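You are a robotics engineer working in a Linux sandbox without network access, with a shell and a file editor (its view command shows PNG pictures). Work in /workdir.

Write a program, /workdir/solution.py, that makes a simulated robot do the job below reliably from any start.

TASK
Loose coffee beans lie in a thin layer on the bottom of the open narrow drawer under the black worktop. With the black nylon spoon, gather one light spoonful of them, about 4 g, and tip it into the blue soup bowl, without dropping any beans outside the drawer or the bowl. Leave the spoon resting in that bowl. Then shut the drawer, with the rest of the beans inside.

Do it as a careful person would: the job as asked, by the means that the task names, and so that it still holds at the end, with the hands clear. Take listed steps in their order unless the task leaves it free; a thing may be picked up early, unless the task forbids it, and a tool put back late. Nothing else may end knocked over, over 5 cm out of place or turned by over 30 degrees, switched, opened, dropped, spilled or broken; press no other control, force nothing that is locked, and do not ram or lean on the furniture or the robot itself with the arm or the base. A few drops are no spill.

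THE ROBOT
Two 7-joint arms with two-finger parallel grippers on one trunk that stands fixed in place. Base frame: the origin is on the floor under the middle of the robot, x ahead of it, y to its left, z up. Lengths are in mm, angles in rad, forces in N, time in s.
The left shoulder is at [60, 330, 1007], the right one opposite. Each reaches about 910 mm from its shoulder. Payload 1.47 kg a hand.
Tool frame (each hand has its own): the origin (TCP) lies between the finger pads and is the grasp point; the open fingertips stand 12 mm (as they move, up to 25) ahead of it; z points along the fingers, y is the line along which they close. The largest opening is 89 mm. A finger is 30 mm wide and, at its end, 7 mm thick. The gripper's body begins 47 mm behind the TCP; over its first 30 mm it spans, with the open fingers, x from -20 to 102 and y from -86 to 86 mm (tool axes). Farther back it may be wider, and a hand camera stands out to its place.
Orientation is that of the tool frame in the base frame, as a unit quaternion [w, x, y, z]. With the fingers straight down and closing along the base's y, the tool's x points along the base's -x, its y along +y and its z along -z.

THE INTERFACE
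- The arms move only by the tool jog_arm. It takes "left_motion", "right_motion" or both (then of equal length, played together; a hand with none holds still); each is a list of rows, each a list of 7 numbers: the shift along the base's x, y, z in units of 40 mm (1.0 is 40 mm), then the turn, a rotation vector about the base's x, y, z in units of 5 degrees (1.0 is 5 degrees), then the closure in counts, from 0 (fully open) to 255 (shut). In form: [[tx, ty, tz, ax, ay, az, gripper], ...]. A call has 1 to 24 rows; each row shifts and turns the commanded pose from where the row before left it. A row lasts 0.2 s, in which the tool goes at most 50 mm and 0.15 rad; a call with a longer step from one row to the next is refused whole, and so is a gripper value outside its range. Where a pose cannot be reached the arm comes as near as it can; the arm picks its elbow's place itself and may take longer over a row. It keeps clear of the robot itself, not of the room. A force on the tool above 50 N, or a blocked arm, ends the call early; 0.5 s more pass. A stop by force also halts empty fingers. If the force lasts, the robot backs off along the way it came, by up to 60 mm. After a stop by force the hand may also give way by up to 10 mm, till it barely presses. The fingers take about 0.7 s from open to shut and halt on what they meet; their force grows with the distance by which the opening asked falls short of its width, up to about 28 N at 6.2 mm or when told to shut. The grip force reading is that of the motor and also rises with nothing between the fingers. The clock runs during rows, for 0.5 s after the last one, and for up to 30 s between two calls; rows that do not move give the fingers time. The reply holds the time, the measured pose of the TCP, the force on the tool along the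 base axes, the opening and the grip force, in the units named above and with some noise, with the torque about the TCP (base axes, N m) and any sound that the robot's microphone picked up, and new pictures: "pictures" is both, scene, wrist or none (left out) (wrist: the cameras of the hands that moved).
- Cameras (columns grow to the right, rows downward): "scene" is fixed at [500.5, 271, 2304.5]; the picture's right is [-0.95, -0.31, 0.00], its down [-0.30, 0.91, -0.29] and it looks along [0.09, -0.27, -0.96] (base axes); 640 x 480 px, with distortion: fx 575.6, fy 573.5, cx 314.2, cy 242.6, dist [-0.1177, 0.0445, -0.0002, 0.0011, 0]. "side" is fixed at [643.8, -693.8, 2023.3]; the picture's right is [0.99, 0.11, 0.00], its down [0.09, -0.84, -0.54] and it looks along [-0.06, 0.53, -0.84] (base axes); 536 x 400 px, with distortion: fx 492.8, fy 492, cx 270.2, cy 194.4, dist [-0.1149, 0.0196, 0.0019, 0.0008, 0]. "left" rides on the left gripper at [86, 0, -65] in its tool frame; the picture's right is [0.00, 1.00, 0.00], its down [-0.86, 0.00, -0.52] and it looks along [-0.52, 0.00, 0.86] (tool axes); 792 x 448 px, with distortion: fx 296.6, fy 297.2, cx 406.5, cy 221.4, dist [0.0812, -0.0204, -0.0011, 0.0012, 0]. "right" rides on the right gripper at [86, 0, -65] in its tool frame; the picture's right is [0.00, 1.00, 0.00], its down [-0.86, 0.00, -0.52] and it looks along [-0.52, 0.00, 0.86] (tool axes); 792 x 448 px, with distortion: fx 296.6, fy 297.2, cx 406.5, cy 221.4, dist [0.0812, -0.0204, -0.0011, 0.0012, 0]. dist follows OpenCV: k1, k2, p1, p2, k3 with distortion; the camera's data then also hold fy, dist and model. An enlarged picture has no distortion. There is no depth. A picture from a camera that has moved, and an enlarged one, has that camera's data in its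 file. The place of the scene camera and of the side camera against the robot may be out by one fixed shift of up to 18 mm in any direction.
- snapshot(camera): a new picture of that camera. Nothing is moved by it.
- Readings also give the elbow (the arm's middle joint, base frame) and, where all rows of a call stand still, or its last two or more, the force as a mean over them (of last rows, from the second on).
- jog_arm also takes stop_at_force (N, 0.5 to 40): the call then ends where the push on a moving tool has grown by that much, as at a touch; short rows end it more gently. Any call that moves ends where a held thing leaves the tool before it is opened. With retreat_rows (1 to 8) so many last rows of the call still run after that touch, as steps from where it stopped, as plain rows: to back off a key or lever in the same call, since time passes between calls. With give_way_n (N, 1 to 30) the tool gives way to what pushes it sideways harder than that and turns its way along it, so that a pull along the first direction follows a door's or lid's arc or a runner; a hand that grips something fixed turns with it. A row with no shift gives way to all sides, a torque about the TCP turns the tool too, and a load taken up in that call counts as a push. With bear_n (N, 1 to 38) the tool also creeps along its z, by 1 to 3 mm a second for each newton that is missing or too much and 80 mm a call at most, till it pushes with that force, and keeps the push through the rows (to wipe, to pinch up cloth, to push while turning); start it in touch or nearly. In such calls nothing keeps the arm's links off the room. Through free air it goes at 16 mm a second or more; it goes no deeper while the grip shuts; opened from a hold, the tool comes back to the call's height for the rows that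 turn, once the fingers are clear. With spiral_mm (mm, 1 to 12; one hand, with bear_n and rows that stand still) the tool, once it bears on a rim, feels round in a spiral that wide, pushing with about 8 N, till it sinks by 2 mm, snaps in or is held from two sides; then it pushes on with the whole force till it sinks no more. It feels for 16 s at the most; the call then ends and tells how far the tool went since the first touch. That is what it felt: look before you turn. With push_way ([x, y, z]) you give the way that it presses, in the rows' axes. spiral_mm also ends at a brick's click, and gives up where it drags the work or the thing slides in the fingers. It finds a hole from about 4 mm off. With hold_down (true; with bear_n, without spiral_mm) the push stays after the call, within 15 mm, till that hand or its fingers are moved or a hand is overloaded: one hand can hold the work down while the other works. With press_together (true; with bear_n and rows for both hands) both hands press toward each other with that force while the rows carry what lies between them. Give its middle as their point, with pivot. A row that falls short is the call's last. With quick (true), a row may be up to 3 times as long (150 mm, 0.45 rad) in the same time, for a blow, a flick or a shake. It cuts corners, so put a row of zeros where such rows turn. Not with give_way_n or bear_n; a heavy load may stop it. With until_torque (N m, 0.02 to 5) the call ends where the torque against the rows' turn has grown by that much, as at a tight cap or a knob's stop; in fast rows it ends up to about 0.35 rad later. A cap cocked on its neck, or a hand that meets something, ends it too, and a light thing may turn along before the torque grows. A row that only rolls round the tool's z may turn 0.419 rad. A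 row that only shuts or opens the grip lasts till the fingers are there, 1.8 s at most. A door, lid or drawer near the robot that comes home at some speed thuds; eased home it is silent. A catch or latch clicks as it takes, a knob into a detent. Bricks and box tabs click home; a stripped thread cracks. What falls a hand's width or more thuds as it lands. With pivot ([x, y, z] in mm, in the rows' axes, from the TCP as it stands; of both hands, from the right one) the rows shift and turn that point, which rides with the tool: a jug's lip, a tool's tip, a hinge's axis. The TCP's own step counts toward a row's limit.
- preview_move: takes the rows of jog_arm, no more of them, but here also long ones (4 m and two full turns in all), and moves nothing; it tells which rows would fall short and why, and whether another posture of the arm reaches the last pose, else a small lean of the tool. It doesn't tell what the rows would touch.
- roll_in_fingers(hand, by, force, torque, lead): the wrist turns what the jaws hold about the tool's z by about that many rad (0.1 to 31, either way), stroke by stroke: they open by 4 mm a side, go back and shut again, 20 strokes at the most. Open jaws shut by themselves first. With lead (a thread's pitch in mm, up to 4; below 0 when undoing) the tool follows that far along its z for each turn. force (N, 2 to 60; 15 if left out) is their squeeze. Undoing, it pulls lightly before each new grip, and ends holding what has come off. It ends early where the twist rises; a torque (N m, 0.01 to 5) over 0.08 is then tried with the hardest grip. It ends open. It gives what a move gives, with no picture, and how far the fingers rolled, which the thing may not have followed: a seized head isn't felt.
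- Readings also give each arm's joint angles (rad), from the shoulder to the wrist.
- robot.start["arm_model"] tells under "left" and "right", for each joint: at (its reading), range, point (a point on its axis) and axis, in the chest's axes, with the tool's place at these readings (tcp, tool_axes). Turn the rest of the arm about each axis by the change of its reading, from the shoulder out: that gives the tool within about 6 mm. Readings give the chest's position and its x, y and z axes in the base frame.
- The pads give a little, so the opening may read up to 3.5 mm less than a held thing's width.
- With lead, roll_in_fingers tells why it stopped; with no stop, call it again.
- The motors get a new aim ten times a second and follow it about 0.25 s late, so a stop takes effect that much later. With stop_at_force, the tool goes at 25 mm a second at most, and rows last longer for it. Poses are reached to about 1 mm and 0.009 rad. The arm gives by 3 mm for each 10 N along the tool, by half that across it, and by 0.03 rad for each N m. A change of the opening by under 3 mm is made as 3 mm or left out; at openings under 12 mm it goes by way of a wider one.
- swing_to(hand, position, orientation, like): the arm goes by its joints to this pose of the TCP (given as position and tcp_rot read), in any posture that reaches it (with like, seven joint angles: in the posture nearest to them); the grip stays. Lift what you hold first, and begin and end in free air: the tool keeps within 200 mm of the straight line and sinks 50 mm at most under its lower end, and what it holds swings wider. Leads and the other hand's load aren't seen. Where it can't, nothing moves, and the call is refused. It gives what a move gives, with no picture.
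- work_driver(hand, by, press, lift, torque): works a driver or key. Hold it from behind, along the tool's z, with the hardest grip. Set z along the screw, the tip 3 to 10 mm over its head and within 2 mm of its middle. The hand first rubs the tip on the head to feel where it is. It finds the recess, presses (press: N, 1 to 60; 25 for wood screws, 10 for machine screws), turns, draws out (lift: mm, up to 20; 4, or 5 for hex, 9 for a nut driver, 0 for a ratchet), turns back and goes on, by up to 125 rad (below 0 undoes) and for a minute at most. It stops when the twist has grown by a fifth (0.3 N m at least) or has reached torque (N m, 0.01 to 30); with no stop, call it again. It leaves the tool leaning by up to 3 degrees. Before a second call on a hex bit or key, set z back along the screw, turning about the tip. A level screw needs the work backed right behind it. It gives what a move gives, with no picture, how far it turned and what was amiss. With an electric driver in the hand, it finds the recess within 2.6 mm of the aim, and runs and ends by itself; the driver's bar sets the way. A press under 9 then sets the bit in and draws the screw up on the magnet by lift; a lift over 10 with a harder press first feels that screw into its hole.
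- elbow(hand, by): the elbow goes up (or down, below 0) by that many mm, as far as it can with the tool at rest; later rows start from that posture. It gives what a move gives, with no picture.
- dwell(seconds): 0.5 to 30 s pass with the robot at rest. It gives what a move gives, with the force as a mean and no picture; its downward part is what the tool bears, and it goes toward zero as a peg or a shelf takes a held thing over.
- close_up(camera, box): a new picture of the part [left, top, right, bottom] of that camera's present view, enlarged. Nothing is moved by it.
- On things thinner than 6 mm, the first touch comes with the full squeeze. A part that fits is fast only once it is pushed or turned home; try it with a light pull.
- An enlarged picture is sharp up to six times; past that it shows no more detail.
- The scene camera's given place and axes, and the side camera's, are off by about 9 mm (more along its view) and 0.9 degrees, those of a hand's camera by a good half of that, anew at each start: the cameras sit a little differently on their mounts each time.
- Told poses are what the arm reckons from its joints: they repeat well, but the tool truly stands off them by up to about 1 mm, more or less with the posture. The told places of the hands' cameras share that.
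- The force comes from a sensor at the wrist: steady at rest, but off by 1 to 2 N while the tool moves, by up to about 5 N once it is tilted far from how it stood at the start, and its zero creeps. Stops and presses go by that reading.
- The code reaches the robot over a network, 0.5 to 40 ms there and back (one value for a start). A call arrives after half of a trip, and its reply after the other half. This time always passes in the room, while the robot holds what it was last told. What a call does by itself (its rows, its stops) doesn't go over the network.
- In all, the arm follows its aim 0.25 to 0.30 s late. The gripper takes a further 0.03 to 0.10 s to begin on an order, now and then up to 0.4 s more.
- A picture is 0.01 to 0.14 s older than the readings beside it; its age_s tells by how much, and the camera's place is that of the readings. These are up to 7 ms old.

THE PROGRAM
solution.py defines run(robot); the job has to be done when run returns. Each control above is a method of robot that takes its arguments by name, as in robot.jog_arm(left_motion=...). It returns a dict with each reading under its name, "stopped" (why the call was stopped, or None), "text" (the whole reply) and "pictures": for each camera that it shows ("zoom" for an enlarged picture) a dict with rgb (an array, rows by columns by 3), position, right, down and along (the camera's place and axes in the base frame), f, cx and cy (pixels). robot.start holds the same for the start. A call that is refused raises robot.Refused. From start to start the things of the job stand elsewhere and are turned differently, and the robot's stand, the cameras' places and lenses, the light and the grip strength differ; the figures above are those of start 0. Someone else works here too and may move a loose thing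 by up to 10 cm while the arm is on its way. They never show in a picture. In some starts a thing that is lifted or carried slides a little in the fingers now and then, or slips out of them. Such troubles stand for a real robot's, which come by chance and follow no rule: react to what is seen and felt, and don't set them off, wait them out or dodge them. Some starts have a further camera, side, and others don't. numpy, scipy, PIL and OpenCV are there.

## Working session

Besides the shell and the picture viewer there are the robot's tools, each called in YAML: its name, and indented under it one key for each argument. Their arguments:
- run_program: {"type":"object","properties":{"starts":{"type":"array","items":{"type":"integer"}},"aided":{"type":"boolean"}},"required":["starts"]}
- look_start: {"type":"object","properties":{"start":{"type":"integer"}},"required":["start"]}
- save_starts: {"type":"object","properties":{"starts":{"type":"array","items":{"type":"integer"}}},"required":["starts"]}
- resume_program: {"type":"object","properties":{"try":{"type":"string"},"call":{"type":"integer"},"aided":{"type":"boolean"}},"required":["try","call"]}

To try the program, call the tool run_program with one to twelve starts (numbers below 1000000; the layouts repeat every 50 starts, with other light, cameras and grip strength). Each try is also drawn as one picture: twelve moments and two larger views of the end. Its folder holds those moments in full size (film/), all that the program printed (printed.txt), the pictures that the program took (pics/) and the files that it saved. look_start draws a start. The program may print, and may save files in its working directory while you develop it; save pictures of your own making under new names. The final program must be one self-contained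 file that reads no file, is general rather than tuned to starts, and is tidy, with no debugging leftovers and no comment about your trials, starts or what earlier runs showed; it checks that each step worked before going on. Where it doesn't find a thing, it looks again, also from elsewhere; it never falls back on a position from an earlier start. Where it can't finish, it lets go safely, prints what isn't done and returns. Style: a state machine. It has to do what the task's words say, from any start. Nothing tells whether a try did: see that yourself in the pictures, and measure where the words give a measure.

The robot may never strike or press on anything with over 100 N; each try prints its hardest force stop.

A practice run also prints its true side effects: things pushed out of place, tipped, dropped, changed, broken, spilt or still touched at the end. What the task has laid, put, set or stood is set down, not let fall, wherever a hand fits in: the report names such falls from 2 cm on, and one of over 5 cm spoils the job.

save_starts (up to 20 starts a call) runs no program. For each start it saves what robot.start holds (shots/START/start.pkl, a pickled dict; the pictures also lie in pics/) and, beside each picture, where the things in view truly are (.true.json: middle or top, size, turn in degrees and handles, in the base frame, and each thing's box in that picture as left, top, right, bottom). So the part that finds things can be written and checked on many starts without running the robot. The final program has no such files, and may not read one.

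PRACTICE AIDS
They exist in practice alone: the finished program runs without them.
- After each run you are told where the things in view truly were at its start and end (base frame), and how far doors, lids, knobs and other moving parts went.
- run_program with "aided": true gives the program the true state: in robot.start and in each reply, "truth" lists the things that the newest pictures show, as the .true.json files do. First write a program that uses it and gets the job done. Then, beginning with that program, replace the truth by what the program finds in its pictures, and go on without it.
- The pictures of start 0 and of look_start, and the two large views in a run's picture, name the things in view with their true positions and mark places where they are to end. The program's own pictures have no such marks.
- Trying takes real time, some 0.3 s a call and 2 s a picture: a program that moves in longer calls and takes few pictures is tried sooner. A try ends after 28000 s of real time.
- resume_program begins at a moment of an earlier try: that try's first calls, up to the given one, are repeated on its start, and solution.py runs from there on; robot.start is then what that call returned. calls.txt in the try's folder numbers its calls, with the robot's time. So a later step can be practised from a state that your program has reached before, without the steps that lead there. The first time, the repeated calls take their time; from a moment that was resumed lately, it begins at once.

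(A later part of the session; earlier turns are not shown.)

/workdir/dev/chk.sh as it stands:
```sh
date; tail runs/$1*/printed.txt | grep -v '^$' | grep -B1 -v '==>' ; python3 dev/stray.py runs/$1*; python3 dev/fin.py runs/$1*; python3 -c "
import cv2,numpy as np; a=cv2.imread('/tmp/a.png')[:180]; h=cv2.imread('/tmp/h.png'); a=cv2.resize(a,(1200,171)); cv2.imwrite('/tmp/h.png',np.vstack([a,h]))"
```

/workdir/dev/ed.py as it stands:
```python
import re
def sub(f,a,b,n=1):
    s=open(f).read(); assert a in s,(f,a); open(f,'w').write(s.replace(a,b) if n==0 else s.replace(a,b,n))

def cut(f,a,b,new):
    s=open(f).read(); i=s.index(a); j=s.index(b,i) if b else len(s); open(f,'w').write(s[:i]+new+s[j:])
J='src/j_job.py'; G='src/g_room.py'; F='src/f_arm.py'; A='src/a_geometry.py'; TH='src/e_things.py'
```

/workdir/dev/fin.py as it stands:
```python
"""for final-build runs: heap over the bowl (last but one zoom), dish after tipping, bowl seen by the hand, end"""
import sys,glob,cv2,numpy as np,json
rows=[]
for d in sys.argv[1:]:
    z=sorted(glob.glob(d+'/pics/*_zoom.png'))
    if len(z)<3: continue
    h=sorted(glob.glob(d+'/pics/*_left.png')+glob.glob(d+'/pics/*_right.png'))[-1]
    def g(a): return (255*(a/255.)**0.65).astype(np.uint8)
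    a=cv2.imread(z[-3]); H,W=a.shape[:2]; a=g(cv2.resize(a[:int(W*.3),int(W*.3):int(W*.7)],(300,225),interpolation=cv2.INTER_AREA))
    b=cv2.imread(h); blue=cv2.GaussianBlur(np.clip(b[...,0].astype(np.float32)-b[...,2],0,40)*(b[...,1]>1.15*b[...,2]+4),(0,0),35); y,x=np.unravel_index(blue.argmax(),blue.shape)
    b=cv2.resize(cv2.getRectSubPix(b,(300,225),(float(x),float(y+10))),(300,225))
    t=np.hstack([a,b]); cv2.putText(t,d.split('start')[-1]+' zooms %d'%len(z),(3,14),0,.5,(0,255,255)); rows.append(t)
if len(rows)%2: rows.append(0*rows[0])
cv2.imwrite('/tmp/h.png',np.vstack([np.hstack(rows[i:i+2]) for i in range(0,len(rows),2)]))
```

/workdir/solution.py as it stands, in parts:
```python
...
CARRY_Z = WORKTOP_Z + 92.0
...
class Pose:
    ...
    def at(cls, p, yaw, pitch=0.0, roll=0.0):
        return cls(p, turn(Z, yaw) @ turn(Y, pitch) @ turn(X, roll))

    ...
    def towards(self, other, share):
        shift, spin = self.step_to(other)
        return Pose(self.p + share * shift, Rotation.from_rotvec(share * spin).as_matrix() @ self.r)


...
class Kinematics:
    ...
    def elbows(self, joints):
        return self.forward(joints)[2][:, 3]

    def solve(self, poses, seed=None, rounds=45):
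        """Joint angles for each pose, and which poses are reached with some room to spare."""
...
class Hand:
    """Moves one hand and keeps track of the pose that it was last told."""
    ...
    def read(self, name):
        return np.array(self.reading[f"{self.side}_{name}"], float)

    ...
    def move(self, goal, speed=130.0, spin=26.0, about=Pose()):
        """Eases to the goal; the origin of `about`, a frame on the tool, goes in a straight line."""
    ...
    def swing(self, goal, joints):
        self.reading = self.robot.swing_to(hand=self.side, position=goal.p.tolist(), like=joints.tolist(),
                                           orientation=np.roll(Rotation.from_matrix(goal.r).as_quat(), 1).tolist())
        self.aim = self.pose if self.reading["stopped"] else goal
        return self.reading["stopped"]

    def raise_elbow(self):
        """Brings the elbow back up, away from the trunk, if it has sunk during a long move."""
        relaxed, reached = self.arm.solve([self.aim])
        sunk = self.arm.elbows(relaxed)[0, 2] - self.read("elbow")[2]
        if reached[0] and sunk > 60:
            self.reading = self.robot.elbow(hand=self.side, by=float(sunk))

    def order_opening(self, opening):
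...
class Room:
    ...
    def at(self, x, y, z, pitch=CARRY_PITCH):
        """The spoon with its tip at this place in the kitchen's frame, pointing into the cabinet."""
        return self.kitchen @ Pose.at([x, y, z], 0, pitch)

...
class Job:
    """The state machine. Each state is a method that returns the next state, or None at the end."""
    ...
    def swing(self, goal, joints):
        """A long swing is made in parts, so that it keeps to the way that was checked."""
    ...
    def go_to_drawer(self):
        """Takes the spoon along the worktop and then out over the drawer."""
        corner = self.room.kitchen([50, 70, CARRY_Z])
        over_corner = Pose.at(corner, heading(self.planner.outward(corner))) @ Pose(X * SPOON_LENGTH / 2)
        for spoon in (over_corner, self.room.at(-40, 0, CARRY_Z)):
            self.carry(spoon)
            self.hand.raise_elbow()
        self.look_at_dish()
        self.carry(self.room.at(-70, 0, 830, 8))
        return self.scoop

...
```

resume_program:
  try: "runs/096_start279840"
  call: 64

```text
start 279840: the program ran to its end; ended at 121 s after 6 calls; force stops 0; side effects: pan spoon is still touched; picture: runs/100_start279840/film.png
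truly, at the start (base frame, mm): nylon spoon middle [342.0, 747.0, 919.0], turned 147.0 degrees; narrow cabinet drawer middle [424.0, 113.0, 767.0], slid to 420.0 (shut 0.0, open 430.0); soup bowl middle [568.0, 428.0, 943.0], turned -8.0 degrees
truly, at the end (base frame, mm): nylon spoon middle [450.0, 133.0, 839.0], turned -52.0 degrees; narrow cabinet drawer middle [424.0, 113.0, 767.0], slid to 420.0 (shut 0.0, open 430.0); soup bowl middle [568.0, 428.0, 943.0], turned -8.0 degrees; dishwasher start button middle [432.0, 387.0, 805.0], slid to -0.0 (shut 0.0, open 2.0); dishwasher dry button middle [411.0, 413.0, 805.0], slid to -0.0 (shut 0.0, open 2.0); dishwasher cycle button middle [392.0, 437.0, 812.0], slid to -0.0 (shut 0.0, open 2.0); front left burner knob middle [755.0, -59.0, 842.0], turned to 0.0 degrees (shut 0.0, open 200.0); striped tea towel middle [717.0, -85.0, 609.0], its own corners [[654.0, -23.0, 416.0], [762.0, -156.0, 411.0], [775.0, -152.0, 473.0], [676.0, -7.0, 477.0]], 8% lying open; back left burner knob middle [802.0, -120.0, 842.0], turned to 0.0 degrees (shut 0.0, open 200.0)
truly, parts that move: narrow cabinet drawer slides from 0 (shut) to 430 (open) mm: 420 at the start, 420 to 420 on the way, 420 at the end; dishwasher start button slides from 0 (shut) to 2 (open) mm: -0 at the start, -0 to -0 on the way, -0 at the end; dishwasher dry button slides from 0 (shut) to 2 (open) mm: -0 at the start, -0 to -0 on the way, -0 at the end; dishwasher cycle button slides from 0 (shut) to 2 (open) mm: -0 at the start, -0 to -0 on the way, -0 at the end; front left burner knob turns from 0 (shut) to 200 (open) degrees: 0 at the start, 0 to 0 on the way, 0 at the end; back left burner knob turns from 0 (shut) to 200 (open) degrees: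 0 at the start, 0 to 0 on the way, 0 at the end
[ -18.0962954  -212.89526932   43.64918769]
stuck [ 439.  127. 1037.] elbow [ -99.    88.  1075.9] relaxed [[  35.  337. 1303.]] [ True] q [-0.82  -1.403  1.176  2.295  0.682  1.086  0.696] rq [[ 0.66 -0.25  0.19  2.28 -0.84  1.2   1.86]] [0. 0. 0.] None 113.4
[-0. -1.  0.] [ 0.  0. -0.] [-0. -1.  0.]
[-46. -17.  56.] [-6. -2. -1.] [-43. -23.  50.]
[-70.  -8.  89.] [-11.  -1.  -1.] [-67. -17.  75.]
[-69.   8.  97.] [-13.   1.   0.] [-70.  -1.  76.]
[-51.  19.  80.] [-12.   2.   1.] [-55.  13.  57.]
[-25.  16.  45.] [-7.  3.  2.] [-29.  15.  29.]
[ 0. -0. -0.] [-0. -0. -0.] [ 0. -0. -0.]
None
swung [ 439.  127. 1037.] elbow [ -92.9  173.1 1208.1] relaxed [[  35.  337. 1303.]] [ True] q [-0.576 -0.887  1.166  2.339  0.052  0.887  1.18 ] rq [[ 0.66 -0.25  0.19  2.28 -0.84  1.2   1.86]] [ 0.2 -0.5 -0.4] None 114.9
None
swung [ 439.  127. 1037.] elbow [ -48.   248.1 1272. ] relaxed [[  35.  337. 1303.]] [ True] q [-0.316 -0.546  1.012  2.321 -0.414  0.955  1.543] rq [[ 0.66 -0.25  0.19  2.28 -0.84  1.2   1.86]] [ 0.3  0.  -0.6] None 116.1
None
swung [ 439.  127. 1037.] elbow [1.000e+00 3.059e+02 1.298e+03] relaxed [[  35.  337. 1303.]] [ True] q [ 0.141 -0.328  0.649  2.297 -0.702  1.094  1.761] rq [[ 0.66 -0.25  0.19  2.28 -0.84  1.2   1.86]] [-0.1 -0.1 -0.1] None 117.3
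None
swung [ 439.  127. 1037.] elbow [  35.9  337.  1304. ] relaxed [[  35.  337. 1303.]] [ True] q [ 0.675 -0.251  0.178  2.278 -0.843  1.204  1.862] rq [[ 0.66 -0.25  0.19  2.28 -0.84  1.2   1.86]] [ 0.6 -0.2 -0.8] None 118.7
down [416. 106. 870.] elbow [  97.1  286.9 1298.8] relaxed [[  96.  287. 1299.]] [ True] q [ 0.653  0.016  0.218  2.436 -0.979  0.939  2.239] rq [[ 0.8   0.01  0.07  2.44 -0.98  0.94  2.23]] [-0.1 -0.4 -0.7] None 121.2
```

```bash
cd /workdir && python3 - <<'E'
exec(open('dev/ed.py').read())
sub(F,'''        """Brings the elbow back up, away from the trunk, if it has sunk during a long move."""
        relaxed, reached = self.arm.solve([self.aim])
        sunk = self.arm.elbows(relaxed)[0, 2] - self.read("elbow")[2]
        if reached[0] and sunk > 60:
            self.reading = self.robot.elbow(hand=self.side, by=float(sunk))
''','''        """Swings the elbow back up, away from the trunk, if it has sunk. Short swings keep the tool in its place."""
        relaxed, reached = self.arm.solve([self.aim], self.read("joint angles"))
        if reached[0] and self.arm.elbows(relaxed)[0, 2] > self.read("elbow")[2] + 60:
            with contextlib.suppress(self.robot.Refused):
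                for swings_left in (4, 3, 2, 1):
                    joints = self.read("joint angles")
                    self.swing(self.aim, joints + (relaxed[0] - joints) / swings_left)
''')
sub(J,'''        for spoon in (over_corner, self.room.at(-40, 0, CARRY_Z)):
''','''        over_drawer = self.room.at(-40, 0, CARRY_Z)
        for spoon in (over_corner, over_corner.towards(over_drawer, 0.5), over_drawer):
''')
E
cat > dev/elog.py <<'E'


import sys
_follow, _raise = Hand.follow, Hand.raise_elbow
LOG = {}
def _state():
    f = sys._getframe()
    while f.f_back and f.f_back.f_code.co_name != 'run': f = f.f_back
    return f.f_code.co_name
def follow(self, poses, **o):
    r = _follow(self, poses, **o)
    q, ok = self.arm.solve([self.aim], self.read("joint angles"))
    sunk = self.arm.elbows(q)[0, 2] - self.read("elbow")[2]
    k = _state() + ':' + self.side[0]
    if sunk > LOG.get(k, (25,))[0]: LOG[k] = (round(sunk), self.read("elbow").round().tolist(), self.read("joint angles").round(1).tolist())
    return r
def raise_elbow(self):
    b = self.read("elbow"); _raise(self); a = self.read("elbow")
    if np.abs(a - b).max() > 1: print('raised', b.round(), a.round(), self.read("joint angles").round(1))
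Hand.follow, Hand.raise_elbow = follow, raise_elbow
def run(robot):
    Job(robot).run()
    print(LOG)
E
python3 dev/build.py && cat dev/elog.py >> solution.py && python3 -c "import solution"
```

```text
1555 lines
```

run_program:
  starts: [279840,412340,412305,412313,412318,412329,412341,412345,412343,412331,412306,412312]

```text
start 279840: the program ran to its end; ended at 214 s after 106 calls; force stops 0; side effects: none; picture: runs/101_start279840/film.png
truly, at the start (base frame, mm): nylon spoon middle [342.0, 747.0, 919.0], turned 147.0 degrees; narrow cabinet drawer middle [424.0, 113.0, 767.0], slid to 420.0 (shut 0.0, open 430.0); soup bowl middle [568.0, 428.0, 943.0], turned -8.0 degrees
truly, at the end (base frame, mm): nylon spoon middle [520.0, 419.0, 964.0], turned -80.0 degrees; narrow cabinet drawer middle [755.0, 372.0, 767.0], slid to -0.0 (shut 0.0, open 430.0); soup bowl middle [568.0, 428.0, 943.0], turned -8.0 degrees; front left burner knob middle [755.0, -59.0, 842.0], turned to 0.0 degrees (shut 0.0, open 200.0); sign slider middle [302.0, 544.0, 599.0], slid to -0.0 (shut 0.0, open 88.0)
truly, parts that move: narrow cabinet drawer slides from 0 (shut) to 430 (open) mm: 420 at the start, -0 to 420 on the way, -0 at the end; dishwasher cycle button slides from 0 (shut) to 2 (open) mm: -0 at the start, -0 to -0 on the way, -0 at the end; dishwasher dry button slides from 0 (shut) to 2 (open) mm: -0 at the start, -0 to -0 on the way, -0 at the end; dishwasher start button slides from 0 (shut) to 2 (open) mm: -0 at the start, -0 to -0 on the way, -0 at the end; front left burner knob turns from 0 (shut) to 200 (open) degrees: 0 at the start, 0 to 0 on the way, 0 at the end; foil box lid turns from 0 (shut) to 130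 (open) degrees: 58 at the start, 58 to 58 on the way, 58 at the end; sign slider slides from 0 (shut) to 88 (open) mm: -0 at the start, -0 to -0 on the way, -0 at the end; back left burner knob turns from 0 (shut) to 200 (open) degrees: 0 at the start, 0 to 0 on the way, 0 at the end
{'go_to_drawer:l': (31, [-48.0, 249.0, 1272.0], [-0.3, -0.5, 1.0, 2.3, -0.4, 0.9, 1.5]), 'tip:l': (104, [-148.0, 482.0, 1156.0], [0.5, -1.1, -1.1, 2.8, 0.0, 0.4, 0.3])}

start 412340: the program ran to its end; ended at 203 s after 101 calls; force stops 0; side effects: none; picture: runs/101_start412340/film.png
truly, at the start (base frame, mm): nylon spoon middle [342.0, 747.0, 919.0], turned 147.0 degrees; narrow cabinet drawer middle [424.0, 113.0, 767.0], slid to 420.0 (shut 0.0, open 430.0); soup bowl middle [568.0, 429.0, 943.0], turned -7.0 degrees
truly, at the end (base frame, mm): nylon spoon middle [520.0, 420.0, 963.0], turned -80.0 degrees; narrow cabinet drawer middle [755.0, 372.0, 767.0], slid to -0.0 (shut 0.0, open 430.0); soup bowl middle [568.0, 429.0, 943.0], turned -8.0 degrees; front left burner knob middle [755.0, -58.0, 842.0], turned to 0.0 degrees (shut 0.0, open 200.0); sign slider middle [301.0, 544.0, 599.0], slid to -0.0 (shut 0.0, open 88.0)
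truly, parts that move: narrow cabinet drawer slides from 0 (shut) to 430 (open) mm: 420 at the start, -0 to 420 on the way, -0 at the end; dishwasher cycle button slides from 0 (shut) to 2 (open) mm: -0 at the start, -0 to -0 on the way, -0 at the end; dishwasher dry button slides from 0 (shut) to 2 (open) mm: -0 at the start, -0 to -0 on the way, -0 at the end; dishwasher start button slides from 0 (shut) to 2 (open) mm: -0 at the start, -0 to -0 on the way, -0 at the end; front left burner knob turns from 0 (shut) to 200 (open) degrees: 0 at the start, 0 to 0 on the way, 0 at the end; foil box lid turns from 0 (shut) to 130 (open) degrees: 58 at the start, 58 to 58 on the way, 58 at the end; sign slider slides from 0 (shut) to 88 (open) mm: -0 at the start, -0 to -0 on the way, -0 at the end; back left burner knob turns from 0 (shut) to 200 (open) degrees: 0 at the start, 0 to 0 on the way, 0 at the end
{'go_to_drawer:l': (33, [-50.0, 244.0, 1270.0], [-0.3, -0.6, 1.0, 2.3, -0.4, 0.9, 1.5]), 'tip:l': (93, [-149.0, 474.0, 1163.0], [0.4, -1.1, -1.0, 2.9, 0.1, 0.4, 0.2])}

start 412305: the program ran to its end; ended at 185 s after 87 calls; force stops 0; side effects: none; picture: runs/101_start412305/film.png
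truly, at the start (base frame, mm): nylon spoon middle [481.0, 574.0, 919.0], turned 5.0 degrees; narrow cabinet drawer middle [456.0, 137.0, 767.0], slid to 420.0 (shut 0.0, open 430.0); soup bowl middle [714.0, 290.0, 943.0], turned 40.0 degrees
truly, at the end (base frame, mm): nylon spoon middle [665.0, 296.0, 964.0], turned -92.0 degrees; narrow cabinet drawer middle [760.0, 427.0, 767.0], slid to -0.0 (shut 0.0, open 430.0); soup bowl middle [714.0, 290.0, 943.0], turned 40.0 degrees; dishwasher start button middle [437.0, 410.0, 805.0], slid to -0.0 (shut 0.0, open 2.0); dishwasher cycle button middle [393.0, 456.0, 812.0], slid to -0.0 (shut 0.0, open 2.0); front left burner knob middle [802.0, -2.0, 842.0], turned to 0.0 degrees (shut 0.0, open 200.0); sign slider middle [292.0, 553.0, 599.0], slid to -0.0 (shut 0.0, open 88.0)
truly, parts that move: narrow cabinet drawer slides from 0 (shut) to 430 (open) mm: 420 at the start, -0 to 420 on the way, -0 at the end; dishwasher cycle button slides from 0 (shut) to 2 (open) mm: -0 at the start, -0 to -0 on the way, -0 at the end; dishwasher start button slides from 0 (shut) to 2 (open) mm: -0 at the start, -0 to -0 on the way, -0 at the end; dishwasher dry button slides from 0 (shut) to 2 (open) mm: -0 at the start, -0 to -0 on the way, -0 at the end; front left burner knob turns from 0 (shut) to 200 (open) degrees: 0 at the start, 0 to 0 on the way, 0 at the end; foil box lid turns from 0 (shut) to 130 (open) degrees: 58 at the start, 58 to 58 on the way, 58 at the end; sign slider slides from 0 (shut) to 88 (open) mm: -0 at the start, -0 to -0 on the way, -0 at the end; back left burner knob turns from 0 (shut) to 200 (open) degrees: 0 at the start, 0 to 0 on the way, 0 at the end
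{'tip:l': (27, [52.0, 555.0, 1202.0], [1.3, -0.9, -1.4, 2.5, 0.2, 0.2, 0.2])}

start 412313: the program ran to its end; ended at 234 s after 118 calls; force stops 0; side effects: none; picture: runs/101_start412313/film.png
truly, at the start (base frame, mm): nylon spoon middle [544.0, 788.0, 919.0], turned 39.0 degrees; narrow cabinet drawer middle [455.0, 108.0, 767.0], slid to 420.0 (shut 0.0, open 430.0); soup bowl middle [714.0, 221.0, 943.0], turned 140.0 degrees; dishwasher cycle button middle [415.0, 431.0, 812.0], slid to -0.0 (shut 0.0, open 2.0); dishwasher dry button middle [434.0, 408.0, 805.0], slid to -0.0 (shut 0.0, open 2.0); dishwasher start button middle [456.0, 382.0, 805.0], slid to -0.0 (shut 0.0, open 2.0); sea salt canister middle [840.0, 533.0, 1023.0], turned -92.0 degrees
truly, at the end (base frame, mm): nylon spoon middle [669.0, 228.0, 963.0], turned -101.0 degrees; narrow cabinet drawer middle [779.0, 376.0, 767.0], slid to -0.0 (shut 0.0, open 430.0); soup bowl middle [714.0, 221.0, 943.0], turned 140.0 degrees; dishwasher start button middle [456.0, 382.0, 805.0], slid to -0.0 (shut 0.0, open 2.0); dishwasher cycle button middle [415.0, 431.0, 812.0], slid to -0.0 (shut 0.0, open 2.0); front left burner knob middle [791.0, -55.0, 842.0], turned to 0.0 degrees (shut 0.0, open 200.0); sign slider middle [321.0, 535.0, 599.0], slid to -0.0 (shut 0.0, open 88.0)
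truly, parts that move: narrow cabinet drawer slides from 0 (shut) to 430 (open) mm: 420 at the start, -0 to 420 on the way, -0 at the end; dishwasher cycle button slides from 0 (shut) to 2 (open) mm: -0 at the start, -0 to -0 on the way, -0 at the end; dishwasher dry button slides from 0 (shut) to 2 (open) mm: -0 at the start, -0 to -0 on the way, -0 at the end; dishwasher start button slides from 0 (shut) to 2 (open) mm: -0 at the start, -0 to -0 on the way, -0 at the end; front left burner knob turns from 0 (shut) to 200 (open) degrees: 0 at the start, 0 to 0 on the way, 0 at the end; foil box lid turns from 0 (shut) to 130 (open) degrees: 58 at the start, 58 to 58 on the way, 58 at the end; sign slider slides from 0 (shut) to 88 (open) mm: -0 at the start, -0 to -0 on the way, -0 at the end; back left burner knob turns from 0 (shut) to 200 (open) degrees: 0 at the start, 0 to 0 on the way, 0 at the end
raised [ -61.  159. 1218.] [  47.  309. 1304.] [ 0.3 -0.2  0.5  2.2 -0.8  1.2  1.8]
{'go_to_drawer:l': (86, [-61.0, 159.0, 1218.0], [-0.7, -0.8, 1.2, 2.2, 0.0, 0.9, 1.2])}

start 412318: the program ran to its end; ended at 285 s after 139 calls; force stops 0; side effects: none; picture: runs/101_start412318/film.png
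truly, at the start (base frame, mm): nylon spoon middle [387.0, 763.0, 919.0], turned -166.0 degrees; narrow cabinet drawer middle [455.0, 121.0, 767.0], slid to 420.0 (shut 0.0, open 430.0); soup bowl middle [577.0, 488.0, 943.0], turned 26.0 degrees; dishwasher cycle button middle [406.0, 442.0, 812.0], slid to -0.0 (shut 0.0, open 2.0); dishwasher dry button middle [426.0, 420.0, 805.0], slid to -0.0 (shut 0.0, open 2.0); dishwasher start button middle [448.0, 394.0, 805.0], slid to -0.0 (shut 0.0, open 2.0)
truly, at the end (base frame, mm): nylon spoon middle [523.0, 474.0, 967.0], turned -73.0 degrees; narrow cabinet drawer middle [771.0, 397.0, 767.0], slid to -0.0 (shut 0.0, open 430.0); soup bowl middle [577.0, 488.0, 943.0], turned 26.0 degrees; front left burner knob middle [795.0, -33.0, 842.0], turned to 0.0 degrees (shut 0.0, open 200.0); sign slider middle [310.0, 544.0, 599.0], slid to -0.0 (shut 0.0, open 88.0)
truly, parts that move: narrow cabinet drawer slides from 0 (shut) to 430 (open) mm: 420 at the start, -0 to 420 on the way, -0 at the end; dishwasher cycle button slides from 0 (shut) to 2 (open) mm: -0 at the start, -0 to -0 on the way, -0 at the end; dishwasher dry button slides from 0 (shut) to 2 (open) mm: -0 at the start, -0 to -0 on the way, -0 at the end; dishwasher start button slides from 0 (shut) to 2 (open) mm: -0 at the start, -0 to -0 on the way, -0 at the end; front left burner knob turns from 0 (shut) to 200 (open) degrees: 0 at the start, 0 to 0 on the way, 0 at the end; foil box lid turns from 0 (shut) to 130 (open) degrees: 58 at the start, 58 to 58 on the way, 58 at the end; sprayer trigger turns from 0 (shut) to 12 (open) degrees: -0 at the start, -0 to -0 on the way, -0 at the end; sign slider slides from 0 (shut) to 88 (open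) mm: -0 at the start, -0 to -0 on the way, -0 at the end
raised [ -66.  144. 1202.] [ -44.  273. 1280.] [-0.3 -0.5  0.6  2.6 -0.6  0.4  1.2]
{'go_to_drawer:l': (78, [-66.0, 144.0, 1202.0], [-0.8, -0.9, 1.1, 2.6, 0.6, 0.4, 0.3]), 'tip:l': (111, [-139.0, 489.0, 1161.0], [0.5, -1.1, -1.2, 2.7, -0.0, 0.4, 0.3])}

start 412329: the program ran to its end; ended at 202 s after 104 calls; force stops 0; side effects: none; picture: runs/101_start412329/film.png
truly, at the start (base frame, mm): nylon spoon middle [697.0, 510.0, 919.0], turned -150.0 degrees; narrow cabinet drawer middle [426.0, 111.0, 767.0], slid to 420.0 (shut 0.0, open 430.0); soup bowl middle [668.0, 335.0, 943.0], turned -48.0 degrees
truly, at the end (base frame, mm): nylon spoon middle [615.0, 335.0, 965.0], turned -91.0 degrees; narrow cabinet drawer middle [753.0, 375.0, 767.0], slid to -0.0 (shut 0.0, open 430.0); soup bowl middle [668.0, 335.0, 943.0], turned -48.0 degrees; dishwasher start button middle [430.0, 385.0, 805.0], slid to -0.0 (shut 0.0, open 2.0); front left burner knob middle [760.0, -55.0, 842.0], turned to 0.0 degrees (shut 0.0, open 200.0); sign slider middle [297.0, 539.0, 599.0], slid to -0.0 (shut 0.0, open 88.0)
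truly, parts that move: narrow cabinet drawer slides from 0 (shut) to 430 (open) mm: 420 at the start, -0 to 420 on the way, -0 at the end; dishwasher start button slides from 0 (shut) to 2 (open) mm: -0 at the start, -0 to -0 on the way, -0 at the end; dishwasher dry button slides from 0 (shut) to 2 (open) mm: -0 at the start, -0 to -0 on the way, -0 at the end; dishwasher cycle button slides from 0 (shut) to 2 (open) mm: -0 at the start, -0 to -0 on the way, -0 at the end; front left burner knob turns from 0 (shut) to 200 (open) degrees: 0 at the start, 0 to 0 on the way, 0 at the end; foil box lid turns from 0 (shut) to 130 (open) degrees: 58 at the start, 58 to 58 on the way, 58 at the end; sign slider slides from 0 (shut) to 88 (open) mm: -0 at the start, -0 to -0 on the way, -0 at the end; back left burner knob turns from 0 (shut) to 200 (open) degrees: 0 at the start, 0 to 0 on the way, 0 at the end
raised [ -89.  157. 1198.] [  26.  320. 1303.] [ 0.4 -0.3  0.4  2.3 -0.8  1.2  1.8]
{'go_to_drawer:l': (105, [-89.0, 157.0, 1198.0], [-0.6, -0.9, 1.2, 2.3, 0.1, 0.9, 1.1]), 'tip:l': (54, [-4.0, 559.0, 1186.0], [1.1, -1.0, -1.3, 2.6, 0.0, 0.2, 0.3])}

start 412341: the program ran to its end; ended at 169 s after 84 calls; force stops 0; side effects: none; picture: runs/101_start412341/film.png
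truly, at the start (base frame, mm): nylon spoon middle [380.0, 643.0, 919.0], turned -75.0 degrees; narrow cabinet drawer middle [432.0, 94.0, 767.0], slid to 420.0 (shut 0.0, open 430.0); soup bowl middle [682.0, 367.0, 943.0], turned -8.0 degrees
truly, at the end (base frame, mm): nylon spoon middle [634.0, 364.0, 964.0], turned -87.0 degrees; narrow cabinet drawer middle [758.0, 359.0, 767.0], slid to -0.0 (shut 0.0, open 430.0); soup bowl middle [682.0, 367.0, 943.0], turned -8.0 degrees; front left burner knob middle [768.0, -71.0, 842.0], turned to 0.0 degrees (shut 0.0, open 200.0); sign slider middle [301.0, 521.0, 599.0], slid to -0.0 (shut 0.0, open 88.0)
truly, parts that move: narrow cabinet drawer slides from 0 (shut) to 430 (open) mm: 420 at the start, -0 to 420 on the way, -0 at the end; dishwasher start button slides from 0 (shut) to 2 (open) mm: -0 at the start, -0 to -0 on the way, -0 at the end; dishwasher dry button slides from 0 (shut) to 2 (open) mm: -0 at the start, -0 to -0 on the way, -0 at the end; dishwasher cycle button slides from 0 (shut) to 2 (open) mm: -0 at the start, -0 to -0 on the way, -0 at the end; front left burner knob turns from 0 (shut) to 200 (open) degrees: 0 at the start, 0 to 0 on the way, 0 at the end; foil box lid turns from 0 (shut) to 130 (open) degrees: 58 at the start, 58 to 58 on the way, 58 at the end; sign slider slides from 0 (shut) to 88 (open) mm: -0 at the start, -0 to -0 on the way, -0 at the end; back left burner knob turns from 0 (shut) to 200 (open) degrees: 0 at the start, 0 to 0 on the way, 0 at the end
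raised [ -91.  137. 1176.] [ -59.  283. 1276.] [-0.2 -0.6  0.6  2.6 -0.6  0.5  1.2]
{'go_to_drawer:l': (100, [-91.0, 137.0, 1176.0], [-0.7, -1.0, 1.1, 2.6, 0.7, 0.5, 0.2]), 'tip:l': (35, [-2.0, 517.0, 1230.0], [1.0, -0.8, -1.2, 2.5, 0.6, 0.3, -0.1])}

start 412345: the program ran to its end; ended at 383 s after 176 calls; force stops 0; side effects: none; picture: runs/101_start412345/film.png
truly, at the start (base frame, mm): nylon spoon middle [399.0, 680.0, 919.0], turned 34.0 degrees; narrow cabinet drawer middle [420.0, 154.0, 767.0], slid to 420.0 (shut 0.0, open 430.0); soup bowl middle [559.0, 508.0, 943.0], turned 23.0 degrees
truly, at the end (base frame, mm): nylon spoon middle [510.0, 494.0, 964.0], turned -69.0 degrees; narrow cabinet drawer middle [722.0, 447.0, 767.0], slid to -0.0 (shut 0.0, open 430.0); soup bowl middle [559.0, 508.0, 943.0], turned 23.0 degrees; dishwasher start button middle [399.0, 427.0, 805.0], slid to -0.0 (shut 0.0, open 2.0); dishwasher dry button middle [375.0, 451.0, 805.0], slid to -0.0 (shut 0.0, open 2.0); dishwasher cycle button middle [354.0, 473.0, 812.0], slid to -0.0 (shut 0.0, open 2.0); front left burner knob middle [768.0, 18.0, 842.0], turned to 0.0 degrees (shut 0.0, open 200.0); sign slider middle [253.0, 569.0, 599.0], slid to -0.0 (shut 0.0, open 88.0)
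truly, parts that move: narrow cabinet drawer slides from 0 (shut) to 430 (open) mm: 420 at the start, -0 to 420 on the way, -0 at the end; dishwasher start button slides from 0 (shut) to 2 (open) mm: -0 at the start, -0 to -0 on the way, -0 at the end; dishwasher dry button slides from 0 (shut) to 2 (open) mm: -0 at the start, -0 to -0 on the way, -0 at the end; dishwasher cycle button slides from 0 (shut) to 2 (open) mm: -0 at the start, -0 to -0 on the way, -0 at the end; front left burner knob turns from 0 (shut) to 200 (open) degrees: 0 at the start, 0 to 0 on the way, 0 at the end; foil box lid turns from 0 (shut) to 130 (open) degrees: 58 at the start, 58 to 58 on the way, 58 at the end; sign slider slides from 0 (shut) to 88 (open) mm: -0 at the start, -0 to -0 on the way, -0 at the end; back left burner knob turns from 0 (shut) to 200 (open) degrees: 0 at the start, 0 to 0 on the way, 0 at the end
{'go_to_drawer:l': (40, [-67.0, 241.0, 1261.0], [-0.3, -0.6, 1.0, 2.4, -0.3, 1.0, 1.5]), 'judge_heap:l': (27, [-36.0, 245.0, 1276.0], [-0.4, -0.5, 1.0, 2.4, -0.5, 0.9, 1.7]), 'go_to_bowl:l': (28, [-145.0, 402.0, 1210.0], [0.2, -1.0, -0.6, 2.8, -1.0, 0.6, 0.7]), 'tip:l': (126, [-167.0, 486.0, 1119.0], [0.4, -1.2, -1.2, 2.8, -0.4, 0.4, 0.6]), 'lay_spoon:l': (30, [-75.0, 434.0, 1251.0], [0.5, -0.7, -0.7, 2.4, -0.6, 0.9, 0.5])}

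start 412343: the program ran to its end; ended at 239 s after 122 calls; force stops 0; side effects: none; picture: runs/101_start412343/film.png
truly, at the start (base frame, mm): nylon spoon middle [617.0, 352.0, 919.0], turned 160.0 degrees; narrow cabinet drawer middle [587.0, -98.0, 767.0], slid to 420.0 (shut 0.0, open 430.0); soup bowl middle [739.0, 239.0, 943.0], turned 132.0 degrees
truly, at the end (base frame, mm): nylon spoon middle [698.0, 248.0, 963.0], turned -94.0 degrees; narrow cabinet drawer middle [913.0, 167.0, 767.0], slid to -0.0 (shut 0.0, open 430.0); soup bowl middle [739.0, 239.0, 943.0], turned 132.0 degrees; dishwasher start button middle [590.0, 175.0, 805.0], slid to -0.0 (shut 0.0, open 2.0); dishwasher dry button middle [568.0, 202.0, 805.0], slid to -0.0 (shut 0.0, open 2.0); dishwasher cycle button middle [549.0, 225.0, 812.0], slid to -0.0 (shut 0.0, open 2.0); front left burner knob middle [922.0, -263.0, 842.0], turned to 0.0 degrees (shut 0.0, open 200.0); sign slider middle [456.0, 330.0, 599.0], slid to -0.0 (shut 0.0, open 88.0)
truly, parts that move: narrow cabinet drawer slides from 0 (shut) to 430 (open) mm: 420 at the start, -0 to 420 on the way, -0 at the end; dishwasher start button slides from 0 (shut) to 2 (open) mm: -0 at the start, -0 to -0 on the way, -0 at the end; dishwasher dry button slides from 0 (shut) to 2 (open) mm: -0 at the start, -0 to -0 on the way, -0 at the end; dishwasher cycle button slides from 0 (shut) to 2 (open) mm: -0 at the start, -0 to -0 on the way, -0 at the end; front left burner knob turns from 0 (shut) to 200 (open) degrees: 0 at the start, 0 to 0 on the way, 0 at the end; foil box lid turns from 0 (shut) to 130 (open) degrees: 58 at the start, 58 to 58 on the way, 58 at the end; sign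 slider slides from 0 (shut) to 88 (open) mm: -0 at the start, -0 to -0 on the way, -0 at the end; back left burner knob turns from 0 (shut) to 200 (open) degrees: 0 at the start, 0 to 0 on the way, 0 at the end
raised [  72.   93. 1186.] [ 156.  245. 1276.] [ 0.8  0.3 -0.2  1.8 -0.9  0.7  1.4]
{'go_to_drawer:l': (89, [72.0, 93.0, 1186.0], [1.7, 0.9, -1.4, 1.8, 0.6, 0.5, 0.5])}

start 412331: the program ran to its end; ended at 230 s after 112 calls; force stops 0; side effects: none; picture: runs/101_start412331/film.png
truly, at the start (base frame, mm): nylon spoon middle [720.0, 594.0, 919.0], turned 17.0 degrees; narrow cabinet drawer middle [599.0, -49.0, 767.0], slid to 420.0 (shut 0.0, open 430.0); soup bowl middle [881.0, 132.0, 943.0], turned 118.0 degrees
truly, at the end (base frame, mm): nylon spoon middle [830.0, 145.0, 965.0], turned -104.0 degrees; narrow cabinet drawer middle [926.0, 216.0, 767.0], slid to -0.0 (shut 0.0, open 430.0); soup bowl middle [881.0, 132.0, 943.0], turned 119.0 degrees; dishwasher start button middle [602.0, 225.0, 805.0], slid to -0.0 (shut 0.0, open 2.0); dishwasher dry button middle [581.0, 251.0, 805.0], slid to -0.0 (shut 0.0, open 2.0); dishwasher cycle button middle [562.0, 274.0, 812.0], slid to -0.0 (shut 0.0, open 2.0); front left burner knob middle [934.0, -215.0, 842.0], turned to 0.0 degrees (shut 0.0, open 200.0); sign slider middle [469.0, 379.0, 599.0], slid to -0.0 (shut 0.0, open 88.0)
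truly, parts that move: narrow cabinet drawer slides from 0 (shut) to 430 (open) mm: 420 at the start, -0 to 420 on the way, -0 at the end; dishwasher cycle button slides from 0 (shut) to 2 (open) mm: -0 at the start, -0 to -0 on the way, -0 at the end; dishwasher dry button slides from 0 (shut) to 2 (open) mm: -0 at the start, -0 to -0 on the way, -0 at the end; dishwasher start button slides from 0 (shut) to 2 (open) mm: -0 at the start, -0 to -0 on the way, -0 at the end; front left burner knob turns from 0 (shut) to 200 (open) degrees: 0 at the start, 0 to 0 on the way, 0 at the end; foil box lid turns from 0 (shut) to 130 (open) degrees: 58 at the start, 58 to 58 on the way, 58 at the end; dishwasher upper rack slides from 0 (shut) to 430 (open) mm: 0 at the start, 0 to 0 on the way, 0 at the end; sign slider slides from 0 (shut) to 88 (open) mm: -0 at the start, -0 to -0 on the way, -0 at the end
{}

start 412306: the program ran to its end; ended at 157 s after 79 calls; force stops 0; side effects: none; picture: runs/101_start412306/film.png
truly, at the start (base frame, mm): nylon spoon middle [781.0, 243.0, 919.0], turned -42.0 degrees; narrow cabinet drawer middle [427.0, -95.0, 767.0], slid to 420.0 (shut 0.0, open 430.0); soup bowl middle [757.0, -125.0, 943.0], turned 139.0 degrees
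truly, at the end (base frame, mm): nylon spoon middle [719.0, -98.0, 964.0], turned -124.0 degrees; narrow cabinet drawer middle [846.0, -61.0, 767.0], slid to -0.0 (shut 0.0, open 430.0); soup bowl middle [757.0, -125.0, 943.0], turned 139.0 degrees; dishwasher start button middle [584.0, 129.0, 805.0], slid to -0.0 (shut 0.0, open 2.0); dishwasher cycle button middle [579.0, 193.0, 812.0], slid to -0.0 (shut 0.0, open 2.0); front left burner knob middle [610.0, -421.0, 842.0], turned to 0.0 degrees (shut 0.0, open 200.0); sign slider middle [562.0, 332.0, 599.0], slid to -0.0 (shut 0.0, open 88.0)
truly, parts that move: narrow cabinet drawer slides from 0 (shut) to 430 (open) mm: 420 at the start, -0 to 420 on the way, -0 at the end; dishwasher cycle button slides from 0 (shut) to 2 (open) mm: -0 at the start, -0 to -0 on the way, -0 at the end; dishwasher dry button slides from 0 (shut) to 2 (open) mm: -0 at the start, -0 to -0 on the way, -0 at the end; dishwasher start button slides from 0 (shut) to 2 (open) mm: -0 at the start, -0 to -0 on the way, -0 at the end; front left burner knob turns from 0 (shut) to 200 (open) degrees: 0 at the start, 0 to 0 on the way, 0 at the end; foil box lid turns from 0 (shut) to 130 (open) degrees: 58 at the start, 58 to 58 on the way, 58 at the end; sign slider slides from 0 (shut) to 88 (open) mm: -0 at the start, -0 to -0 on the way, -0 at the end; back left burner knob turns from 0 (shut) to 200 (open) degrees: 0 at the start, 0 to 0 on the way, 0 at the end
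{}

start 412312: the program ran to its end; ended at 210 s after 100 calls; force stops 0; side effects: none; picture: runs/101_start412312/film.png
truly, at the start (base frame, mm): nylon spoon middle [866.0, 254.0, 919.0], turned 165.0 degrees; narrow cabinet drawer middle [379.0, -186.0, 767.0], slid to 420.0 (shut 0.0, open 430.0); soup bowl middle [784.0, -56.0, 943.0], turned -88.0 degrees
truly, at the end (base frame, mm): nylon spoon middle [745.0, -30.0, 963.0], turned -113.0 degrees; narrow cabinet drawer middle [799.0, -179.0, 767.0], slid to -0.0 (shut 0.0, open 430.0); soup bowl middle [784.0, -56.0, 943.0], turned -88.0 degrees; dishwasher start button middle [549.0, 27.0, 805.0], slid to -0.0 (shut 0.0, open 2.0); dishwasher cycle button middle [548.0, 91.0, 812.0], slid to -0.0 (shut 0.0, open 2.0); front left burner knob middle [540.0, -523.0, 842.0], turned to 0.0 degrees (shut 0.0, open 200.0); sign slider middle [540.0, 231.0, 599.0], slid to -0.0 (shut 0.0, open 88.0)
truly, parts that move: narrow cabinet drawer slides from 0 (shut) to 430 (open) mm: 420 at the start, -0 to 420 on the way, -0 at the end; dishwasher cycle button slides from 0 (shut) to 2 (open) mm: -0 at the start, -0 to -0 on the way, -0 at the end; dishwasher dry button slides from 0 (shut) to 2 (open) mm: -0 at the start, -0 to -0 on the way, -0 at the end; dishwasher start button slides from 0 (shut) to 2 (open) mm: -0 at the start, -0 to -0 on the way, -0 at the end; front left burner knob turns from 0 (shut) to 200 (open) degrees: 0 at the start, 0 to 0 on the way, 0 at the end; foil box lid turns from 0 (shut) to 130 (open) degrees: 58 at the start, 58 to 58 on the way, 58 at the end; sign slider slides from 0 (shut) to 88 (open) mm: -0 at the start, -0 to -0 on the way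, -0 at the end; back left burner knob turns from 0 (shut) to 200 (open) degrees: 0 at the start, 0 to 0 on the way, 0 at the end
{}
```

```bash
cd /workdir && sh dev/chk.sh 101 | tail -3; python3 dev/build.py; cp solution.py dev/final_v9.py; rm -rf dev/src_v9; cp -r src dev/src_v9; tail -5 solution.py
```

```text
==> runs/101_start412345/printed.txt <==
{'go_to_drawer:l': (40, [-67.0, 241.0, 1261.0], [-0.3, -0.6, 1.0, 2.4, -0.3, 1.0, 1.5]), 'judge_heap:l': (27, [-36.0, 245.0, 1276.0], [-0.4, -0.5, 1.0, 2.4, -0.5, 0.9, 1.7]), 'go_to_bowl:l': (28, [-145.0, 402.0, 1210.0], [0.2, -1.0, -0.6, 2.8, -1.0, 0.6, 0.7]), 'tip:l': (126, [-167.0, 486.0, 1119.0], [0.4, -1.2, -1.2, 2.8, -0.4, 0.4, 0.6]), 'lay_spoon:l': (30, [-75.0, 434.0, 1251.0], [0.5, -0.7, -0.7, 2.4, -0.6, 0.9, 0.5])}
12 runs
1555 lines
        return None


def run(robot):
    Job(robot).run()
```

View /tmp/h.png

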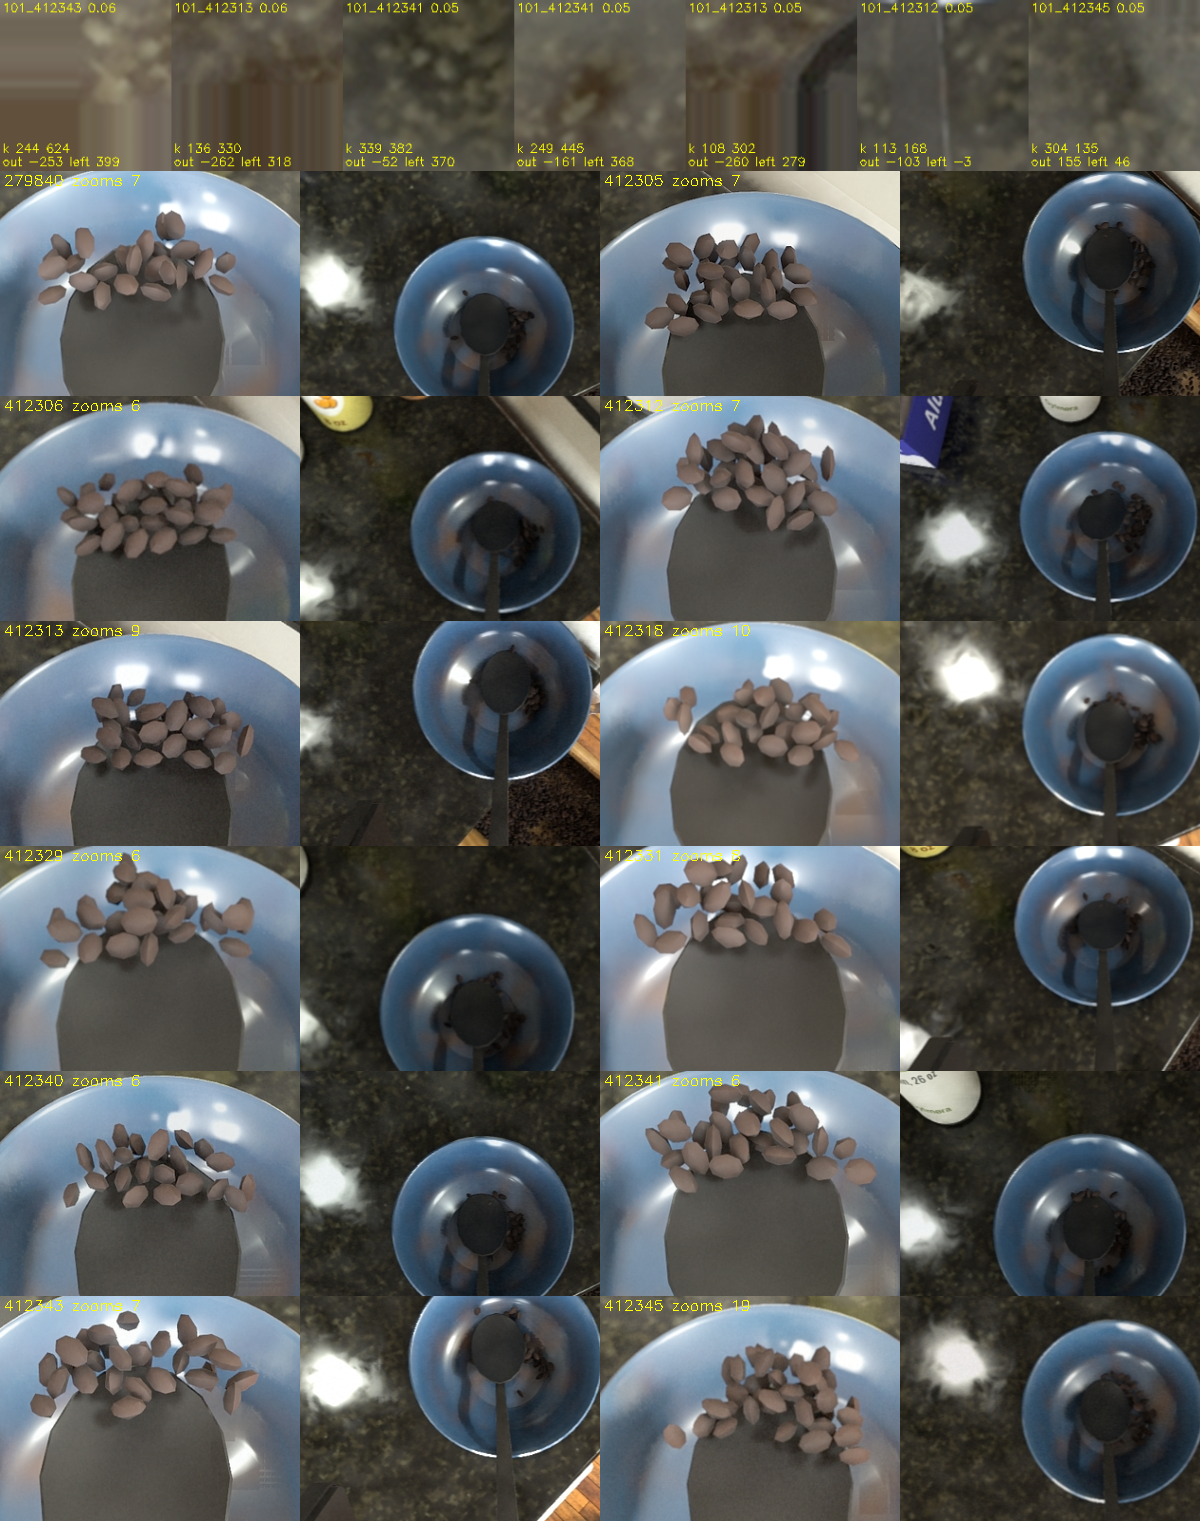

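```bash
cd /workdir && cat dev/fin.py; cat dev/seq.py; grep -n "def heap_grams" -B22 -A14 src/e_things.py; grep -n "WANTED\|HEAP" src/*.py | head -20; sed -n '/def scooping/,/return/p' src/g_room.py; grep -n "SCOOP_SPOTS" src/*.py; sed -n '/def scoop_spots/,/return/p' src/g_room.py
```

```text
"""for final-build runs: heap over the bowl (last but one zoom), dish after tipping, bowl seen by the hand, end"""
import sys,glob,cv2,numpy as np,json
rows=[]
for d in sys.argv[1:]:
    z=sorted(glob.glob(d+'/pics/*_zoom.png'))
    if len(z)<3: continue
    h=sorted(glob.glob(d+'/pics/*_left.png')+glob.glob(d+'/pics/*_right.png'))[-1]
    def g(a): return (255*(a/255.)**0.65).astype(np.uint8)
    a=cv2.imread(z[-3]); H,W=a.shape[:2]; a=g(cv2.resize(a[:int(W*.3),int(W*.3):int(W*.7)],(300,225),interpolation=cv2.INTER_AREA))
    b=cv2.imread(h); blue=cv2.GaussianBlur(np.clip(b[...,0].astype(np.float32)-b[...,2],0,40)*(b[...,1]>1.15*b[...,2]+4),(0,0),35); y,x=np.unravel_index(blue.argmax(),blue.shape)
    b=cv2.resize(cv2.getRectSubPix(b,(300,225),(float(x),float(y+10))),(300,225))
    t=np.hstack([a,b]); cv2.putText(t,d.split('start')[-1]+' zooms %d'%len(z),(3,14),0,.5,(0,255,255)); rows.append(t)
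if len(rows)%2: rows.append(0*rows[0])
cv2.imwrite('/tmp/h.png',np.vstack([np.hstack(rows[i:i+2]) for i in range(0,len(rows),2)]))
exec(open('dev/off.py').read())
cols=int(sys.argv[1]); S=float(sys.argv[2]); ims=[]
for f in sys.argv[3:]:
    v,d=loadv(f)
    if not 400<v.focal[0]<600 or d['held'] is None: continue
    sp=v.tool@d['held'].inverse()
    im,_=v.sample(v.rgb,sp(grid(np.arange(32,-80,-1/S),np.arange(42,-42,-1/S),[0]))); im=(255*(im[...,::-1]/255)**0.65).astype(np.uint8).copy()
    cv2.putText(im,f.split('start')[-1].split('_')[0]+' '+str(d.get('note') or ''),(2,12),0,0.42,(0,255,255)); ims.append(im)
while len(ims)%cols: ims.append(0*ims[0])
cv2.imwrite('/tmp/m.png',np.vstack([np.hstack(ims[i:i+cols]) for i in range(0,len(ims),cols)]))
172-
173-def bean_areas(view, spoon):
174-    """The area (square mm) within the outline of the heap on the held spoon, and that of beans on its dish.
175-
176-    Beans are redder than the dish and the worktop, and less yellow than wood."""
177-    cell = 0.5
178-    rgb = cv2.GaussianBlur(view.rgb, (0, 0), 1.0) + 6
179-    grey = np.median(view.sample(rgb, spoon(grid(range(-68, -48), range(-10, 11), [0])))[0], (0, 1))
180-    points = grid(np.arange(-85, 50, cell), np.arange(-60, 60, cell), [0])
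181-    dish = np.linalg.norm((points - DISH_MIDDLE) / [DISH_LENGTH, DISH_WIDTH, 1], axis=2) < 0.44
182-    near_tip = (np.linalg.norm(points + 8 * X, axis=2) < 44) & (points[..., 0] > -30)
183-    tint, seen = view.sample(np.log(rgb / grey), spoon(points))
184-    red, green, blue = np.moveaxis(tint, 2, 0)
185-    redness = np.clip(red - green, -0.02, 0.3) * ((green - blue < 0.2) & seen & (dish | near_tip))
186-    redness = cv2.GaussianBlur(redness, (0, 0), 1.2)
187-    beans = (redness > 0.4 * max(np.percentile(redness, 97.5), 0.14)).astype(np.uint8)
188-    speck, gap = (cv2.getStructuringElement(cv2.MORPH_ELLIPSE, (size, size)) for size in (7, 41))
189-    beans = cv2.morphologyEx(beans, cv2.MORPH_OPEN, speck)
190-    heap = min(cv2.morphologyEx(beans, cv2.MORPH_CLOSE, gap).sum(), beans.sum() / HEAP_COVER)
191-    return heap * cell ** 2, beans[dish].sum() * cell ** 2
192-
193-
194:def heap_grams(area):
195-    return WANTED_GRAMS * (area / WANTED_AREA) ** 1.5
196-
197-
src/a_geometry.py:18:WANTED_GRAMS = 4.0
src/a_geometry.py:19:WANTED_AREA = 1720.0        # square mm within the outline of a heap of this weight, as the hand's camera sees it
src/a_geometry.py:20:HEAP_COVER = 0.76           # beans that cover less of their outline than this lie too thinly to count in full
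src/e_things.py:190:    heap = min(cv2.morphologyEx(beans, cv2.MORPH_CLOSE, gap).sum(), beans.sum() / HEAP_COVER)
src/e_things.py:195:    return WANTED_GRAMS * (area / WANTED_AREA) ** 1.5
src/j_job.py:414:        excess = heap_grams(self.look_at_dish()[0]) - WANTED_GRAMS
src/j_job.py:464:        if self.look_at_dish()[0] < WANTED_AREA / 2:
    def scooping(self, spot, stroke):
        """The spoon's poses as its tip slides down into the layer and along the bottom, and as it rises level."""
        (start, lane), pitch = spot, SCOOP_PITCH
        end = start + 30 + stroke
        keys = np.array([[start - 10, 30, pitch], [start, 15, pitch], [start + 30, -2, pitch], [end, -2, pitch],
                         [end + 16, 3, 14], [end + 20, 30, 8], [min(end + 20, -35), 70, CARRY_PITCH]])
        rows = np.cumsum([0, 3, 6, stroke / 6, 8, 7, 6])
        steps = np.linspace(0, rows[-1], int(rows[-1]) + 1)
        path = np.transpose([np.interp(steps, rows, column) for column in keys.T])
        spoons = [self.at(x, lane, DRAWER_FLOOR_Z + z, tilt) for x, z, tilt in path]
        return spoons[:int(rows[3]) + 1], spoons[int(rows[3]) + 1:]
src/a_geometry.py:48:SCOOP_SPOTS = ((-165, 32), (-165, -32), (-100, 32), (-100, -32))
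src/g_room.py:147:        ways = (itertools.chain(*self.room.scooping(spot, 30.0)) for spot in SCOOP_SPOTS)
src/g_room.py:148:        return [spot for spot, way in zip(SCOOP_SPOTS, ways)
src/j_job.py:396:        spots = self.planner.scoop_spots() or SCOOP_SPOTS
    def scoop_spots(self):
        """The places in the drawer where this arm can scoop."""
        ways = (itertools.chain(*self.room.scooping(spot, 30.0)) for spot in SCOOP_SPOTS)
        return [spot for spot, way in zip(SCOOP_SPOTS, ways)
```

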